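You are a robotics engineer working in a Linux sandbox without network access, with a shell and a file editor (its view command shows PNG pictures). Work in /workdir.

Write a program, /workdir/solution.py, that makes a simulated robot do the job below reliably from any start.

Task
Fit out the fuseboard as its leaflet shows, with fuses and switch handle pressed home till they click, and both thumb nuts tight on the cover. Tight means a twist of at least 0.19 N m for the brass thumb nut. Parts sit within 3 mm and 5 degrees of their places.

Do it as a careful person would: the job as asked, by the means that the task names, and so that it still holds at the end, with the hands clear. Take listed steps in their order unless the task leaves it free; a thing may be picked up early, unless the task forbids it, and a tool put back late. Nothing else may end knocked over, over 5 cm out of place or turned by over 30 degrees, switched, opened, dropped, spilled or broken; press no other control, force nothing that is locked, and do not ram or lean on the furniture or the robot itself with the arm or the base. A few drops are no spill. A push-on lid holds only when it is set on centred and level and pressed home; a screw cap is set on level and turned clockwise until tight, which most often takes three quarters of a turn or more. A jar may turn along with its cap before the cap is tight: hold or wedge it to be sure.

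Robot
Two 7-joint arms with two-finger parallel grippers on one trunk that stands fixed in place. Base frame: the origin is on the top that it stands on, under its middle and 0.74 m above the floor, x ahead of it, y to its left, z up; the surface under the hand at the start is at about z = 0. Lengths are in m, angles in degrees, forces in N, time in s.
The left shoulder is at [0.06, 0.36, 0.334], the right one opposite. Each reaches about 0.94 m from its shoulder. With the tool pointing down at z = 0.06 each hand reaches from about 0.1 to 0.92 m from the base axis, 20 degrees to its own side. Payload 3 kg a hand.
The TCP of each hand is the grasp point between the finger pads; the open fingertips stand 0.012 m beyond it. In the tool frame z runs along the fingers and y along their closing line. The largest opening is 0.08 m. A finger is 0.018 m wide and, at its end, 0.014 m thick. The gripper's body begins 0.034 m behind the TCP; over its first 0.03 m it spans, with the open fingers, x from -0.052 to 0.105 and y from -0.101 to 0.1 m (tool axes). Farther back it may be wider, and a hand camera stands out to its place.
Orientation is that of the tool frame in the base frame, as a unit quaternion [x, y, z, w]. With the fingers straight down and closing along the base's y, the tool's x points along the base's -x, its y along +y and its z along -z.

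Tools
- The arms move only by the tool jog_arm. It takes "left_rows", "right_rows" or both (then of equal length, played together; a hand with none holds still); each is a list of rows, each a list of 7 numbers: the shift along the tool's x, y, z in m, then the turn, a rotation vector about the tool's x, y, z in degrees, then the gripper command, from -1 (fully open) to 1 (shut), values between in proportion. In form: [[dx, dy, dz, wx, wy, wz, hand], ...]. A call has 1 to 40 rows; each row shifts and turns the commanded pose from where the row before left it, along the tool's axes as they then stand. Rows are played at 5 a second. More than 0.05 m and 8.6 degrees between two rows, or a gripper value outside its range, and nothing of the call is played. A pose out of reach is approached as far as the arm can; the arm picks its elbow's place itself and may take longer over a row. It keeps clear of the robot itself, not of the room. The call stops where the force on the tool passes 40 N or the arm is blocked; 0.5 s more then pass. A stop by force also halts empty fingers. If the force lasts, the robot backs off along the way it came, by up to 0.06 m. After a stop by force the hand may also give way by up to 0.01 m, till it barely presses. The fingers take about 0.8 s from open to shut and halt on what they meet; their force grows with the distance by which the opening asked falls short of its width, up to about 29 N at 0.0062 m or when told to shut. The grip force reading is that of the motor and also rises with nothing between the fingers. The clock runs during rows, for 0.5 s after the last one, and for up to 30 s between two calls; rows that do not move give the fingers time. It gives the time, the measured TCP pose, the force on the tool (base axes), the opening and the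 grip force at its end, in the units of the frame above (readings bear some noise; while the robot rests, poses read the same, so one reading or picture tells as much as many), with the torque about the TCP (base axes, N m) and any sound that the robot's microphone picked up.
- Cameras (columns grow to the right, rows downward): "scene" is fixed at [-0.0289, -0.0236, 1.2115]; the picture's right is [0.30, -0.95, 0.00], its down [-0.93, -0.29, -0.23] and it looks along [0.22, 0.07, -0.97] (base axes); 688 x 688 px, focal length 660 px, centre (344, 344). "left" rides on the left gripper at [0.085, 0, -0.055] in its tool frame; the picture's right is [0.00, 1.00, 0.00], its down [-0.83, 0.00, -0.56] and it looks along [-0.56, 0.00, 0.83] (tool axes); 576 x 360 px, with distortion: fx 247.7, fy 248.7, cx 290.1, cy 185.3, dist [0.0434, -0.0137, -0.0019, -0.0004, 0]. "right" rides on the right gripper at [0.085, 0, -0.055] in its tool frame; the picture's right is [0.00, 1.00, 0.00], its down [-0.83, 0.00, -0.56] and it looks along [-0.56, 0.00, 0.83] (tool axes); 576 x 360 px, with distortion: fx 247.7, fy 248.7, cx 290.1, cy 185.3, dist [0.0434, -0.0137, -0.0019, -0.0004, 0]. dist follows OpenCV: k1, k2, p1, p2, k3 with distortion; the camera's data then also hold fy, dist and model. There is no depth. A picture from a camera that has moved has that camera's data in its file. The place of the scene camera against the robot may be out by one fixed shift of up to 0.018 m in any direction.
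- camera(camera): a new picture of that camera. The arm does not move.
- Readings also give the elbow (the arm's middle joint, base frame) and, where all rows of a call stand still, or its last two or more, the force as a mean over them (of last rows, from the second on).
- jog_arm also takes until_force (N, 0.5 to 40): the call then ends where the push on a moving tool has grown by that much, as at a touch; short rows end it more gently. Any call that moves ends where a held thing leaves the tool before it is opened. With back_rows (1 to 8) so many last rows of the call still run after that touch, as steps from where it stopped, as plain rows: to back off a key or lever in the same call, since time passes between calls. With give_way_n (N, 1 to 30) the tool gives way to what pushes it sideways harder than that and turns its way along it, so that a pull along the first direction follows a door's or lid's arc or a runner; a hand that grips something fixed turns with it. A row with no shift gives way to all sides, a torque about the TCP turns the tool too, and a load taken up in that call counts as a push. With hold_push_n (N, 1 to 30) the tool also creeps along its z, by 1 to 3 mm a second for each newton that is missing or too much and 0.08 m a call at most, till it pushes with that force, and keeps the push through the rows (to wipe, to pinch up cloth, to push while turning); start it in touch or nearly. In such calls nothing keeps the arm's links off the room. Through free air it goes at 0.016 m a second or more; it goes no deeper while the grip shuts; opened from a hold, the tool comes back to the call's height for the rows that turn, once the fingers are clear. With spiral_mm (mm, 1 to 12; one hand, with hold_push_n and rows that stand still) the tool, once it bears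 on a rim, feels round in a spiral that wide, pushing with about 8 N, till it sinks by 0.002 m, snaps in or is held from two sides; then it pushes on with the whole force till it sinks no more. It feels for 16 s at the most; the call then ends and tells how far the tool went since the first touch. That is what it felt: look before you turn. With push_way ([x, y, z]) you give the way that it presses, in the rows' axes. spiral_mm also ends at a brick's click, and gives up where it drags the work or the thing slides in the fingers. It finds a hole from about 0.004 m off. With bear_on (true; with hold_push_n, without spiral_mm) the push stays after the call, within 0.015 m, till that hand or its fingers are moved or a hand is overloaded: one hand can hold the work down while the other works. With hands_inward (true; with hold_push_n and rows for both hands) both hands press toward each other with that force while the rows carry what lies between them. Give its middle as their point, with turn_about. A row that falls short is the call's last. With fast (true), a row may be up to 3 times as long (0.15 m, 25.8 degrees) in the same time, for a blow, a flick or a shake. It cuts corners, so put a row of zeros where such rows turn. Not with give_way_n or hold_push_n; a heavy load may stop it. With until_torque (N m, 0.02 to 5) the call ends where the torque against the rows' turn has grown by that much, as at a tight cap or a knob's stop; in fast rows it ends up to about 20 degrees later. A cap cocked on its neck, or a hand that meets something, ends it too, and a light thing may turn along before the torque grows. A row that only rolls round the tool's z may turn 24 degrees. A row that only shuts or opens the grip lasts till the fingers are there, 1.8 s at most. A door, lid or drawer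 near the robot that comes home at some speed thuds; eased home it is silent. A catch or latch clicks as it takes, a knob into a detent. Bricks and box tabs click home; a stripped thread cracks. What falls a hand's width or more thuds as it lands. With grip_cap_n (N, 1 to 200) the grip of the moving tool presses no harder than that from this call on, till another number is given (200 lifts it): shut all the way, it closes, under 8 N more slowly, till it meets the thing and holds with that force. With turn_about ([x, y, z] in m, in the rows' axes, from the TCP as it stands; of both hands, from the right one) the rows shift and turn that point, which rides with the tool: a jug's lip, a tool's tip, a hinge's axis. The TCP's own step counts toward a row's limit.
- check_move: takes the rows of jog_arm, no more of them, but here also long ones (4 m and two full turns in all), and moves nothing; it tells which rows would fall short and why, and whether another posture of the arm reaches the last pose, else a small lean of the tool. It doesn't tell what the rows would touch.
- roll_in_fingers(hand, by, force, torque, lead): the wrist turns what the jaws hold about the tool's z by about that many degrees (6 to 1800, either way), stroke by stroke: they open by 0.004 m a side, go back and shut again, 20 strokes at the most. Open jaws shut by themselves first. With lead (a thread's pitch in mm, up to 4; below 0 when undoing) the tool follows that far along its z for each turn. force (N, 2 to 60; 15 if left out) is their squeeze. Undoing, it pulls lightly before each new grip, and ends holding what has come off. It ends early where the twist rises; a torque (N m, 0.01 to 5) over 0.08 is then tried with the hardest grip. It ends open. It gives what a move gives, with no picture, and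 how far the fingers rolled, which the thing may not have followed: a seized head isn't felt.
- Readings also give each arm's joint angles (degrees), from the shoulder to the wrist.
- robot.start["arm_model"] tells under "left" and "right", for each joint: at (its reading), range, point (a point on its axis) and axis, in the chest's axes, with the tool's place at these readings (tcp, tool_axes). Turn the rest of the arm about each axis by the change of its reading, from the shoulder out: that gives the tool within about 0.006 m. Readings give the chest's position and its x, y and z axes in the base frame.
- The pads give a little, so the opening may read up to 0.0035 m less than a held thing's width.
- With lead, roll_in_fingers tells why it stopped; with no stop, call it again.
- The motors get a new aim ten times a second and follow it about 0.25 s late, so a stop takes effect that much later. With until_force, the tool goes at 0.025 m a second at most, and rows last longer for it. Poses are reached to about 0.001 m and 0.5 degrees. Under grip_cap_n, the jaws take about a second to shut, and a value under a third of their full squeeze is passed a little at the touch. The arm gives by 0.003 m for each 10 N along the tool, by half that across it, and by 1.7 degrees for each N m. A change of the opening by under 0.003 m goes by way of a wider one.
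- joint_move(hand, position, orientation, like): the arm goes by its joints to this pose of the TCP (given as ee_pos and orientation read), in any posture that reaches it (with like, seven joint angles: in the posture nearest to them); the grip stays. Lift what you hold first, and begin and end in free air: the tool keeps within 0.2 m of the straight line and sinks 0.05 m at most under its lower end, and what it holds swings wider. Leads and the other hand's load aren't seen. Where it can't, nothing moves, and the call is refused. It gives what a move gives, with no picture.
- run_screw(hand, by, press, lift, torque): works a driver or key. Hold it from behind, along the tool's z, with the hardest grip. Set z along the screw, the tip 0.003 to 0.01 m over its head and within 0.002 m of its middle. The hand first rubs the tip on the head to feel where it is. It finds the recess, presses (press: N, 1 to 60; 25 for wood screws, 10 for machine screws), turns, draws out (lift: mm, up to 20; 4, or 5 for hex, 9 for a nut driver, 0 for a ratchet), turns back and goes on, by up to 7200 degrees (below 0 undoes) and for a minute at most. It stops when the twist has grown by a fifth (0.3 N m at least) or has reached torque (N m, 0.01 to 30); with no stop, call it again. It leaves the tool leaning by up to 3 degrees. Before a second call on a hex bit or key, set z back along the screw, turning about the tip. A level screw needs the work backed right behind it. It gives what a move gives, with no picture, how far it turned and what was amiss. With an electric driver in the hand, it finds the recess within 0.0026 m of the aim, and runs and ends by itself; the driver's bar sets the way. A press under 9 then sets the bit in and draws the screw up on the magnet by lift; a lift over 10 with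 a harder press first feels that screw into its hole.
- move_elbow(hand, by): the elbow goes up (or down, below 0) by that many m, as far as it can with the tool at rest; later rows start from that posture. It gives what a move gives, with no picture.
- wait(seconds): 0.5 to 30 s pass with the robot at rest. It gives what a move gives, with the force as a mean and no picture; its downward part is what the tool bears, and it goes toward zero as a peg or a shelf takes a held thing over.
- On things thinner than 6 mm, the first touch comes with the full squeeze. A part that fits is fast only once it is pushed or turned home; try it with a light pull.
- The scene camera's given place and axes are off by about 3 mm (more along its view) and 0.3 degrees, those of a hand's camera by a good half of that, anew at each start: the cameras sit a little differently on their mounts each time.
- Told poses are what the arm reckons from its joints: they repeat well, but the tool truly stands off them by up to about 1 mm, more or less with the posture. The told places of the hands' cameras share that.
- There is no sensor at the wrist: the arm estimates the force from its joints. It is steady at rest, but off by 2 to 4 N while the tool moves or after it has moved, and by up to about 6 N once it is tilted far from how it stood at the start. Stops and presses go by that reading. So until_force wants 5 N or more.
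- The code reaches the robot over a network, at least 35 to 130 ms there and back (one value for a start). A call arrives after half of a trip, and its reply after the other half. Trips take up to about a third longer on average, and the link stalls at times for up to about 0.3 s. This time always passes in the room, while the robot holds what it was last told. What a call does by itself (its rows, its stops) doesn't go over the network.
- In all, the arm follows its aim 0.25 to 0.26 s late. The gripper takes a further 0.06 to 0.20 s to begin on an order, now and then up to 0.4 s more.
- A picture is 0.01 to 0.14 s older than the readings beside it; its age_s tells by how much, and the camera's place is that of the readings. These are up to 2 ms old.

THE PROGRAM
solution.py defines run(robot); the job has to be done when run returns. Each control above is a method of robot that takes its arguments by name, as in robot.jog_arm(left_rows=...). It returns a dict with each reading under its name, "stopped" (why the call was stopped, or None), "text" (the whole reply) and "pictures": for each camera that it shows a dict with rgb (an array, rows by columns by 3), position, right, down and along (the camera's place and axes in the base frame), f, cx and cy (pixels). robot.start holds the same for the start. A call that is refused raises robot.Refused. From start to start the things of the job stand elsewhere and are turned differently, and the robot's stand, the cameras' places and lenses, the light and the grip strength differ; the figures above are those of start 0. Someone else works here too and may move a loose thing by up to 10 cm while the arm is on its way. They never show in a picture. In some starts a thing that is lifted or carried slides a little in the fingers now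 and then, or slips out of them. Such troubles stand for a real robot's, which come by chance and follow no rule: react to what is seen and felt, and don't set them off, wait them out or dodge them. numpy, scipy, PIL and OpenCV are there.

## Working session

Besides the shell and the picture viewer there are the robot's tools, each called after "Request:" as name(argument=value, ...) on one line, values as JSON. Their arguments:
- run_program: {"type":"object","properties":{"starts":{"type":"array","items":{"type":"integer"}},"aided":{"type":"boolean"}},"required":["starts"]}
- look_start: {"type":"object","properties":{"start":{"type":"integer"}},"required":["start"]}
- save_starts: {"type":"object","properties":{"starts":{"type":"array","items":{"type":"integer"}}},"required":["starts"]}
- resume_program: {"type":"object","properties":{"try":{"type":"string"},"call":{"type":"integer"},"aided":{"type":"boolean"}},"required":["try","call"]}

Start 0 reads:
clock: 0.0
left_ee_pos: [0.5222, 0.3254, 0.3333]
left_orientation: [0.0, 1.0, 0.0, 0.0]
left_wrist_force: [0.0, 0.0, 0.0]
left_wrist_torque: [0.0, 0.0, 0.0]
left_width: 0.08
left_finger_force: 0.1
left_joint angles: [-0.2, -14.4, 4.3, 134.3, 1.2, 60.1, 3.3]
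left_elbow: [0.061, 0.3541, 0.6609]
right_ee_pos: [0.5281, -0.0839, 0.3274]
right_orientation: [0.0, 1.0, 0.0, 0.0]
right_wrist_force: [0.0, 0.0, 0.0]
right_wrist_torque: [0.0, 0.0, 0.0]
right_width: 0.08
right_finger_force: 0.0
right_joint angles: [25.8, -0.4, 4.7, 119.8, 0.0, 60.7, 30.6]
right_elbow: [0.1291, -0.3191, 0.6511]
chest position: [-0.0, -0.0, 0.334]
chest axes: [[1.0, 0.0, 0.0], [0.0, 1.0, 0.0], [0.0, 0.0, 1.0]]
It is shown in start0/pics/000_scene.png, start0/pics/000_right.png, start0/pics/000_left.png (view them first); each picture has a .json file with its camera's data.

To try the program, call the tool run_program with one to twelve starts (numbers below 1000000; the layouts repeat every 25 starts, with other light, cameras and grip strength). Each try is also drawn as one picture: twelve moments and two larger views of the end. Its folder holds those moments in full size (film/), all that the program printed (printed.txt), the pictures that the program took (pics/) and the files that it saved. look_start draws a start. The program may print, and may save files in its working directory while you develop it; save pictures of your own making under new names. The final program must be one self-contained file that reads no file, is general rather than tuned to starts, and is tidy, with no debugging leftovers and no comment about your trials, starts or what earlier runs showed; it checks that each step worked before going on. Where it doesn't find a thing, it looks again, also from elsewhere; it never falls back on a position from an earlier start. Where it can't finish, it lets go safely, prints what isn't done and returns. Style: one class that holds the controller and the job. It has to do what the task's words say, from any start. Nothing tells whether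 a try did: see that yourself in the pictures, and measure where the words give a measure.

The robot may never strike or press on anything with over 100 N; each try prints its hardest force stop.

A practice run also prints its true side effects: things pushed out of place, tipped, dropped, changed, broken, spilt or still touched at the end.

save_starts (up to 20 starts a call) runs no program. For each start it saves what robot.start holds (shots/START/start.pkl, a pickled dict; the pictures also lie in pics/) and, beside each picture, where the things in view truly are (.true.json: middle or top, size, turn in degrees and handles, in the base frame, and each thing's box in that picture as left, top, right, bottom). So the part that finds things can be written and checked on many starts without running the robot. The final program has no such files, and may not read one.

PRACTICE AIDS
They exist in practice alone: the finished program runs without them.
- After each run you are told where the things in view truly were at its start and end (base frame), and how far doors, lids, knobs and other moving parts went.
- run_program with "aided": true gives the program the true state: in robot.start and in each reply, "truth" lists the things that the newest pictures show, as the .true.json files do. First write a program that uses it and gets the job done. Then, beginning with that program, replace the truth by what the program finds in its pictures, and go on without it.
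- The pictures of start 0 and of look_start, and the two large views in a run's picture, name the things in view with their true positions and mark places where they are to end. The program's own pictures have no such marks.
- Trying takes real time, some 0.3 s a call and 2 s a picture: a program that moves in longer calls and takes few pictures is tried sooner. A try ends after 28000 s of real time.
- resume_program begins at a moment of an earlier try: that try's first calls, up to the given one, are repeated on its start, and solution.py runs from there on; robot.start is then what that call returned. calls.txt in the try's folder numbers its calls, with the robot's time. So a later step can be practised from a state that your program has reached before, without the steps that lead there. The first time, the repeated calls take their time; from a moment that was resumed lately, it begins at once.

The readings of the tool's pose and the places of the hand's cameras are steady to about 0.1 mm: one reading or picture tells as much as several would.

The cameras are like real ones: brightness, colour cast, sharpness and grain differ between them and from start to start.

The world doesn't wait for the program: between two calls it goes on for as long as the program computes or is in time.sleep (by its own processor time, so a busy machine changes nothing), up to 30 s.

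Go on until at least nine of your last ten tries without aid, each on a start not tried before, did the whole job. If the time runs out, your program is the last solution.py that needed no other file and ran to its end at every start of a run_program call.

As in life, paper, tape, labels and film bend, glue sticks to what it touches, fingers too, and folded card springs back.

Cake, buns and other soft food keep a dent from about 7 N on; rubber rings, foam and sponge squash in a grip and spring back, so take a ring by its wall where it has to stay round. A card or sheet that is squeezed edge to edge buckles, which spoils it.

```bash
cd /workdir; ls -laR . | head -50; cat start0/pics/*.json; nproc; free -g; python3 -c "import sys, cv2, numpy, scipy; print(sys.version, cv2.__version__, numpy.__version__, scipy.__version__)"
```

```text
.:
total 16
drwxr-xr-x  4 agent agent 4096 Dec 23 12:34 .
drwxr-xr-x 22 root  root  4096 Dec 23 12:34 ..
drwxr-xr-x  2 agent agent 4096 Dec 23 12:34 pics
drwxr-xr-x  3 agent agent 4096 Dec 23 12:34 start0

./pics:
total 8
drwxr-xr-x 2 agent agent 4096 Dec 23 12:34 .
drwxr-xr-x 4 agent agent 4096 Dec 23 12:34 ..

./start0:
total 12
drwxr-xr-x 3 agent agent 4096 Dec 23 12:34 .
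drwxr-xr-x 4 agent agent 4096 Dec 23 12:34 ..
drwxr-xr-x 2 agent agent 4096 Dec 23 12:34 pics

./start0/pics:
total 1264
drwxr-xr-x 2 agent agent   4096 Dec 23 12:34 .
drwxr-xr-x 3 agent agent   4096 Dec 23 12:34 ..
-rw-r--r-- 1 agent agent    274 Jan  1  1970 000_left.json
-rw-r--r-- 1 agent agent 248723 Jan  1  1970 000_left.png
-rw-r--r-- 1 agent agent    276 Jan  1  1970 000_right.json
-rw-r--r-- 1 agent agent 315930 Jan  1  1970 000_right.png
-rw-r--r-- 1 agent agent    200 Jan  1  1970 000_scene.json
-rw-r--r-- 1 agent agent 703346 Jan  1  1970 000_scene.png
{"position": [0.4366, 0.3264, 0.3894], "right": [0.0002, 1.0, 0.0009], "down": [0.8274, -0.0007, 0.5616], "along": [0.5616, 0.0006, -0.8274], "f": 247.7, "cx": 290.1, "cy": 185.3, "fy": 248.7, "dist": [0.0434, -0.0137, -0.0019, -0.0004, 0], "model": "radial", "age_s": 0.09}{"position": [0.4427, -0.0829, 0.3822], "right": [0.0003, 1.0, 0.0011], "down": [0.8276, -0.0009, 0.5614], "along": [0.5614, 0.0007, -0.8276], "f": 247.7, "cx": 290.1, "cy": 185.3, "fy": 248.7, "dist": [0.0434, -0.0137, -0.0019, -0.0004, 0], "model": "radial", "age_s": 0.104}{"position": [-0.0289, -0.0236, 1.2115], "right": [0.3014, -0.9535, 0.0], "down": [-0.9283, -0.2934, -0.2285], "along": [0.2178, 0.0689, -0.9736], "f": 659.9, "cx": 344.0, "cy": 344.0, "age_s": 0.088}2
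               total        used        free      shared  buff/cache   available
Mem:               3           0           3           0           0           3
Swap:              0           0           0
3.13.15 (main, Aug  5 2026, 12:25:43) [GCC 15.3.0] 4.12.0 2.3.5 1.16.1
```

View /workdir/start0/pics/000_scene.png

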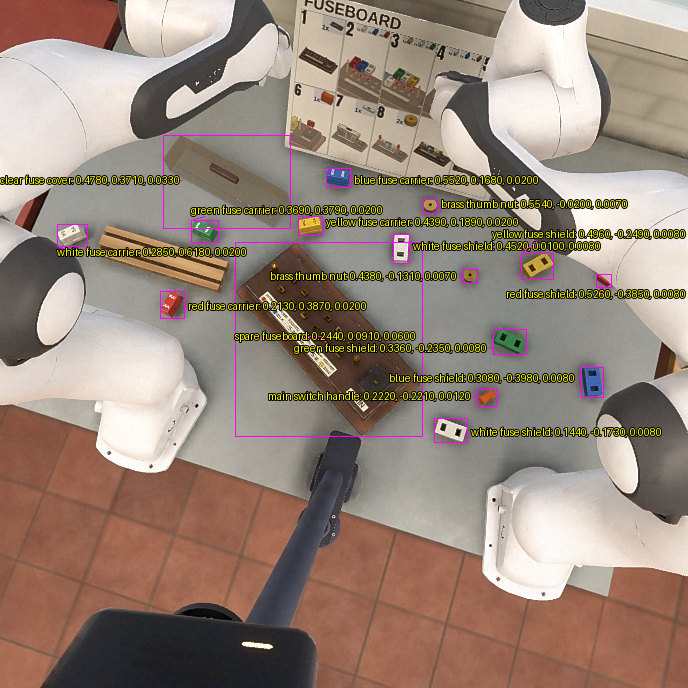

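View /workdir/start0/pics/000_right.png

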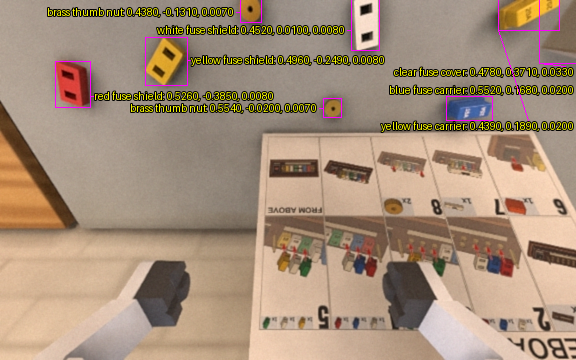

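View /workdir/start0/pics/000_left.png

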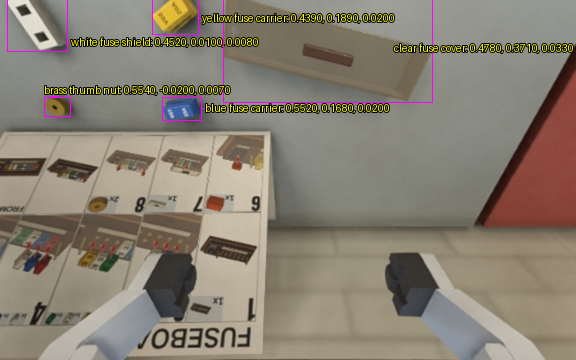

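Request:
save_starts(starts=[0,1,2,3,4,5,6,7,8,9,10,11,12,13,14,15,16,17,18,19])

```text
shots/0: start.pkl, pics/000_scene.true.json, pics/000_right.true.json, pics/000_left.true.json
shots/1: start.pkl, pics/000_scene.true.json, pics/000_right.true.json, pics/000_left.true.json
shots/2: start.pkl, pics/000_scene.true.json, pics/000_right.true.json, pics/000_left.true.json
shots/3: start.pkl, pics/000_scene.true.json, pics/000_right.true.json, pics/000_left.true.json
shots/4: start.pkl, pics/000_scene.true.json, pics/000_right.true.json, pics/000_left.true.json
shots/5: start.pkl, pics/000_scene.true.json, pics/000_right.true.json, pics/000_left.true.json
shots/6: start.pkl, pics/000_scene.true.json, pics/000_right.true.json, pics/000_left.true.json
shots/7: start.pkl, pics/000_scene.true.json, pics/000_right.true.json, pics/000_left.true.json
shots/8: start.pkl, pics/000_scene.true.json, pics/000_right.true.json, pics/000_left.true.json
shots/9: start.pkl, pics/000_scene.true.json, pics/000_right.true.json, pics/000_left.true.json
shots/10: start.pkl, pics/000_scene.true.json, pics/000_right.true.json, pics/000_left.true.json
shots/11: start.pkl, pics/000_scene.true.json, pics/000_right.true.json, pics/000_left.true.json
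shots/12: start.pkl, pics/000_scene.true.json, pics/000_right.true.json, pics/000_left.true.json
shots/13: start.pkl, pics/000_scene.true.json, pics/000_right.true.json, pics/000_left.true.json
shots/14: start.pkl, pics/000_scene.true.json, pics/000_right.true.json, pics/000_left.true.json
shots/15: start.pkl, pics/000_scene.true.json, pics/000_right.true.json, pics/000_left.true.json
shots/16: start.pkl, pics/000_scene.true.json, pics/000_right.true.json, pics/000_left.true.json
shots/17: start.pkl, pics/000_scene.true.json, pics/000_right.true.json, pics/000_left.true.json
shots/18: start.pkl, pics/000_scene.true.json, pics/000_right.true.json, pics/000_left.true.json
shots/19: start.pkl, pics/000_scene.true.json, pics/000_right.true.json, pics/000_left.true.json
```

```bash
cd /workdir; ls -R shots/0; cat shots/0/pics/000_scene.true.json; python3 -c "
import pickle
s=pickle.load(open('shots/0/start.pkl','rb'))
for k,v in s.items():
    if k=='pictures':
        for c,p in v.items(): print(c,{a:(b if a!='rgb' else b.shape) for a,b in p.items()})
    else: print(k,v)
"
```

```text
shots/0:
pics
start.pkl

shots/0/pics:
000_left.json
000_left.png
000_left.true.json
000_right.json
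000_right.png
000_right.true.json
000_scene.json
000_scene.png
000_scene.true.json
{"time_s": 0.0, "things": [{"name": "spare fuseboard", "centre": [0.244, 0.091, 0.06], "size": [0.36, 0.15, 0.119], "yaw": -121.0, "tilt": 0, "foot_top_z": [0.0, 0.119], "box": [235, 242, 422, 436]}, {"name": "red fuse shield", "centre": [0.526, -0.385, 0.008], "size": [0.027, 0.052, 0.016], "yaw": 70.0, "tilt": 0, "foot_top_z": [0.0, 0.016], "box": [596, 274, 611, 287]}, {"name": "blue fuse shield", "centre": [0.308, -0.398, 0.008], "size": [0.027, 0.052, 0.016], "yaw": 110.0, "tilt": 0, "foot_top_z": [0.0, 0.016], "box": [581, 367, 603, 397]}, {"name": "white fuse shield", "centre": [0.144, -0.173, 0.008], "size": [0.027, 0.052, 0.016], "yaw": 178.0, "tilt": 0, "foot_top_z": [0.0, 0.016], "box": [434, 418, 467, 442]}, {"name": "green fuse shield", "centre": [0.336, -0.235, 0.008], "size": [0.027, 0.052, 0.016], "yaw": -9.0, "tilt": 0, "foot_top_z": [0.0, 0.016], "box": [493, 329, 526, 354]}, {"name": "white fuse shield", "centre": [0.452, 0.01, 0.008], "size": [0.027, 0.052, 0.016], "yaw": 103.0, "tilt": 0, "foot_top_z": [0.0, 0.016], "box": [393, 234, 409, 263]}, {"name": "yellow fuse shield", "centre": [0.496, -0.249, 0.008], "size": [0.027, 0.052, 0.016], "yaw": -133.0, "tilt": 0, "foot_top_z": [0.0, 0.016], "box": [521, 253, 553, 279]}, {"name": "clear fuse cover", "centre": [0.478, 0.371, 0.033], "size": [0.244, 0.061, 0.065], "yaw": -103.0, "tilt": 0, "foot_top_z": [0.0, 0.065], "box": [163, 135, 290, 228]}, {"name": "red fuse carrier", "centre": [0.213, 0.387, 0.02], "size": [0.023, 0.044, 0.039], "yaw": 80.0, "tilt": 0, "foot_top_z": [0.0, 0.039], "box": [160, 291, 184, 318]}, {"name": "blue fuse carrier", "centre": [0.552, 0.168, 0.02], "size": [0.023, 0.044, 0.039], "yaw": -173.0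, "tilt": 0, "foot_top_z": [0.0, 0.039], "box": [326, 168, 350, 187]}, {"name": "green fuse carrier", "centre": [0.369, 0.379, 0.02], "size": [0.023, 0.044, 0.039], "yaw": 172.0, "tilt": 0, "foot_top_z": [0.0, 0.039], "box": [191, 220, 218, 242]}, {"name": "white fuse carrier", "centre": [0.285, 0.618, 0.02], "size": [0.023, 0.044, 0.039], "yaw": -136.0, "tilt": 0, "foot_top_z": [0.0, 0.039], "box": [57, 224, 87, 246]}, {"name": "yellow fuse carrier", "centre": [0.439, 0.189, 0.02], "size": [0.023, 0.044, 0.039], "yaw": -150.0, "tilt": 0, "foot_top_z": [0.0, 0.039], "box": [298, 216, 322, 235]}, {"name": "main switch handle", "centre": [0.222, -0.221, 0.012], "size": [0.028, 0.016, 0.023], "yaw": 142.0, "tilt": 0, "foot_top_z": [0.0, 0.023], "box": [477, 389, 497, 406]}, {"name": "brass thumb nut", "centre": [0.554, -0.02, 0.007], "size": [0.024, 0.024, 0.014], "yaw": 96.0, "tilt": 0, "foot_top_z": [0.0, 0.014], "box": [423, 199, 437, 213]}, {"name": "brass thumb nut", "centre": [0.438, -0.131, 0.007], "size": [0.024, 0.024, 0.014], "yaw": -111.0, "tilt": 0, "foot_top_z": [0.0, 0.014], "box": [463, 269, 477, 283]}]}stopped None
text clock: 0.0
left_ee_pos: [0.5222, 0.3254, 0.3333]
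left_orientation: [0.0, 1.0, 0.0, 0.0]
left_wrist_force: [0.0, 0.0, 0.0]
left_wrist_torque: [0.0, 0.0, 0.0]
left_width: 0.08
left_finger_force: 0.1
left_joint angles: [-0.2, -14.4, 4.3, 134.3, 1.2, 60.1, 3.3]
left_elbow: [0.061, 0.3541, 0.6609]
right_ee_pos: [0.5281, -0.0839, 0.3274]
right_orientation: [0.0, 1.0, 0.0, 0.0]
right_wrist_force: [0.0, 0.0, 0.0]
right_wrist_torque: [0.0, 0.0, 0.0]
right_width: 0.08
right_finger_force: 0.0
right_joint angles: [25.8, -0.4, 4.7, 119.8, 0.0, 60.7, 30.6]
right_elbow: [0.1291, -0.3191, 0.6511]
chest position: [-0.0, -0.0, 0.334]
chest axes: [[1.0, 0.0, 0.0], [0.0, 1.0, 0.0], [0.0, 0.0, 1.0]]
clock 0.0
left_ee_pos [0.5222, 0.3254, 0.3333]
left_orientation [0.0, 1.0, 0.0, 0.0]
left_wrist_force [0.0, 0.0, 0.0]
left_wrist_torque [0.0, 0.0, 0.0]
left_width 0.08
left_finger_force 0.1
left_joint angles [-0.2, -14.4, 4.3, 134.3, 1.2, 60.1, 3.3]
left_elbow [0.061, 0.3541, 0.6609]
right_ee_pos [0.5281, -0.0839, 0.3274]
right_orientation [0.0, 1.0, 0.0, 0.0]
right_wrist_force [0.0, 0.0, 0.0]
right_wrist_torque [0.0, 0.0, 0.0]
right_width 0.08
right_finger_force 0.0
right_joint angles [25.8, -0.4, 4.7, 119.8, 0.0, 60.7, 30.6]
right_elbow [0.1291, -0.3191, 0.6511]
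chest position [-0.0, -0.0, 0.334]
chest axes [[1.0, 0.0, 0.0], [0.0, 1.0, 0.0], [0.0, 0.0, 1.0]]
scene {'position': array([-0.0289, -0.0236,  1.2115]), 'right': array([ 0.3014, -0.9535,  0.    ]), 'down': array([-0.9283, -0.2934, -0.2285]), 'along': array([ 0.2178,  0.0689, -0.9736]), 'f': 659.9, 'cx': 344.0, 'cy': 344.0, 'age_s': 0.088, 'rgb': (688, 688, 3)}
right {'position': array([ 0.4427, -0.0829,  0.3822]), 'right': array([3.0e-04, 1.0e+00, 1.1e-03]), 'down': array([ 0.8276, -0.0009,  0.5614]), 'along': array([ 5.614e-01,  7.000e-04, -8.276e-01]), 'f': 247.7, 'cx': 290.1, 'cy': 185.3, 'fy': 248.7, 'dist': array([ 0.0434, -0.0137, -0.0019, -0.0004,  0.    ]), 'model': 'radial', 'age_s': 0.104, 'rgb': (360, 576, 3)}
left {'position': array([0.4366, 0.3264, 0.3894]), 'right': array([2.e-04, 1.e+00, 9.e-04]), 'down': array([ 8.274e-01, -7.000e-04,  5.616e-01]), 'along': array([ 5.616e-01,  6.000e-04, -8.274e-01]), 'f': 247.7, 'cx': 290.1, 'cy': 185.3, 'fy': 248.7, 'dist': array([ 0.0434, -0.0137, -0.0019, -0.0004,  0.    ]), 'model': 'radial', 'age_s': 0.09, 'rgb': (360, 576, 3)}
arm_model {'left': {'at': [-0.23, -14.41, 4.27, 134.3, 1.25, 60.07, 3.27], 'range': [[-164.0, 164.0], [-99.0, 99.0], [-164.0, 164.0], [6.0, 174.0], [-164.0, 164.0], [-33.0, 179.0], [-209.0, 119.0]], 'point': [[0.06, 0.36, 0.0], [0.06, 0.36, 0.0], [-0.0186, 0.3597, 0.3061], [0.0611, 0.3539, 0.3266], [0.4343, 0.3306, 0.2065], [0.4343, 0.3306, 0.2065], [0.5222, 0.3256, 0.0995]], 'axis': [[0.0, 0.0, -1.0], [-0.004, 1.0, 0.0], [0.2488, 0.001, -0.9686], [0.0681, 0.9975, 0.0185], [-0.8652, 0.0498, 0.4989], [0.0572, 0.9984, -0.0004], [0.0, 0.0004, 1.0]], 'slides': [False, False, False, False, False, False, False], 'tcp': [0.5222, 0.3255, -0.0005], 'tool_axes': [[-1.0, 0.0002, 0.0], [0.0002, 1.0, -0.0004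], [0.0, -0.0004, -1.0]]}, 'right': {'at': [25.85, -0.42, 4.69, 119.77, 0.05, 60.67, 30.56], 'range': [[-164.0, 164.0], [-99.0, 99.0], [-164.0, 164.0], [6.0, 174.0], [-164.0, 164.0], [-33.0, 179.0], [-209.0, 119.0]], 'point': [[0.06, -0.36, 0.0], [0.06, -0.36, 0.0], [0.0579, -0.361, 0.316], [0.129, -0.3191, 0.3166], [0.4521, -0.1285, 0.2004], [0.4521, -0.1285, 0.2004], [0.5279, -0.0838, 0.0933]], 'axis': [[0.0, 0.0, 1.0], [-0.436, 0.9, 0.0], [-0.0066, -0.0032, 1.0], [-0.5082, 0.8613, -0.0006], [0.7509, 0.4427, -0.4901], [-0.5078, 0.8615, 0.0001], [-0.0003, 0.0, -1.0]], 'slides': [False, False, False, False, False, False, False], 'tcp': [0.5279, -0.0838, -0.0067], 'tool_axes': [[-1.0, 0.0007, 0.0003], [0.0007, 1.0, 0.0], [-0.0003, 0.0, -1.0]]}}
```

Request:
save_starts(starts=[20,21,22,23,24,25,26,27,28,29])

```text
shots/20: start.pkl, pics/000_scene.true.json, pics/000_right.true.json, pics/000_left.true.json
shots/21: start.pkl, pics/000_scene.true.json, pics/000_right.true.json, pics/000_left.true.json
shots/22: start.pkl, pics/000_scene.true.json, pics/000_right.true.json, pics/000_left.true.json
shots/23: start.pkl, pics/000_scene.true.json, pics/000_right.true.json, pics/000_left.true.json
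shots/24: start.pkl, pics/000_scene.true.json, pics/000_right.true.json, pics/000_left.true.json
shots/25: start.pkl, pics/000_scene.true.json, pics/000_right.true.json, pics/000_left.true.json
shots/26: start.pkl, pics/000_scene.true.json, pics/000_right.true.json, pics/000_left.true.json
shots/27: start.pkl, pics/000_scene.true.json, pics/000_right.true.json, pics/000_left.true.json
shots/28: start.pkl, pics/000_scene.true.json, pics/000_right.true.json, pics/000_left.true.json
shots/29: start.pkl, pics/000_scene.true.json, pics/000_right.true.json, pics/000_left.true.json
```

```bash
cd /workdir; mkdir -p tmp; cat > tmp/mont.py <<'E'
import pickle, numpy as np, cv2, sys
def load(i): return pickle.load(open(f'/workdir/shots/{i}/start.pkl','rb'))
for g in range(5):
    ims=[]
    for i in range(g*6,g*6+6):
        im=load(i)['pictures']['scene']['rgb'][:,:,::-1].copy()
        cv2.putText(im,str(i),(10,670),0,1.2,(0,255,255),3)
        ims.append(im)
    cv2.imwrite(f'/workdir/tmp/m{g}.png',np.vstack([np.hstack(ims[:3]),np.hstack(ims[3:])]))
E
python3 tmp/mont.py
```

```text
(no output)
```

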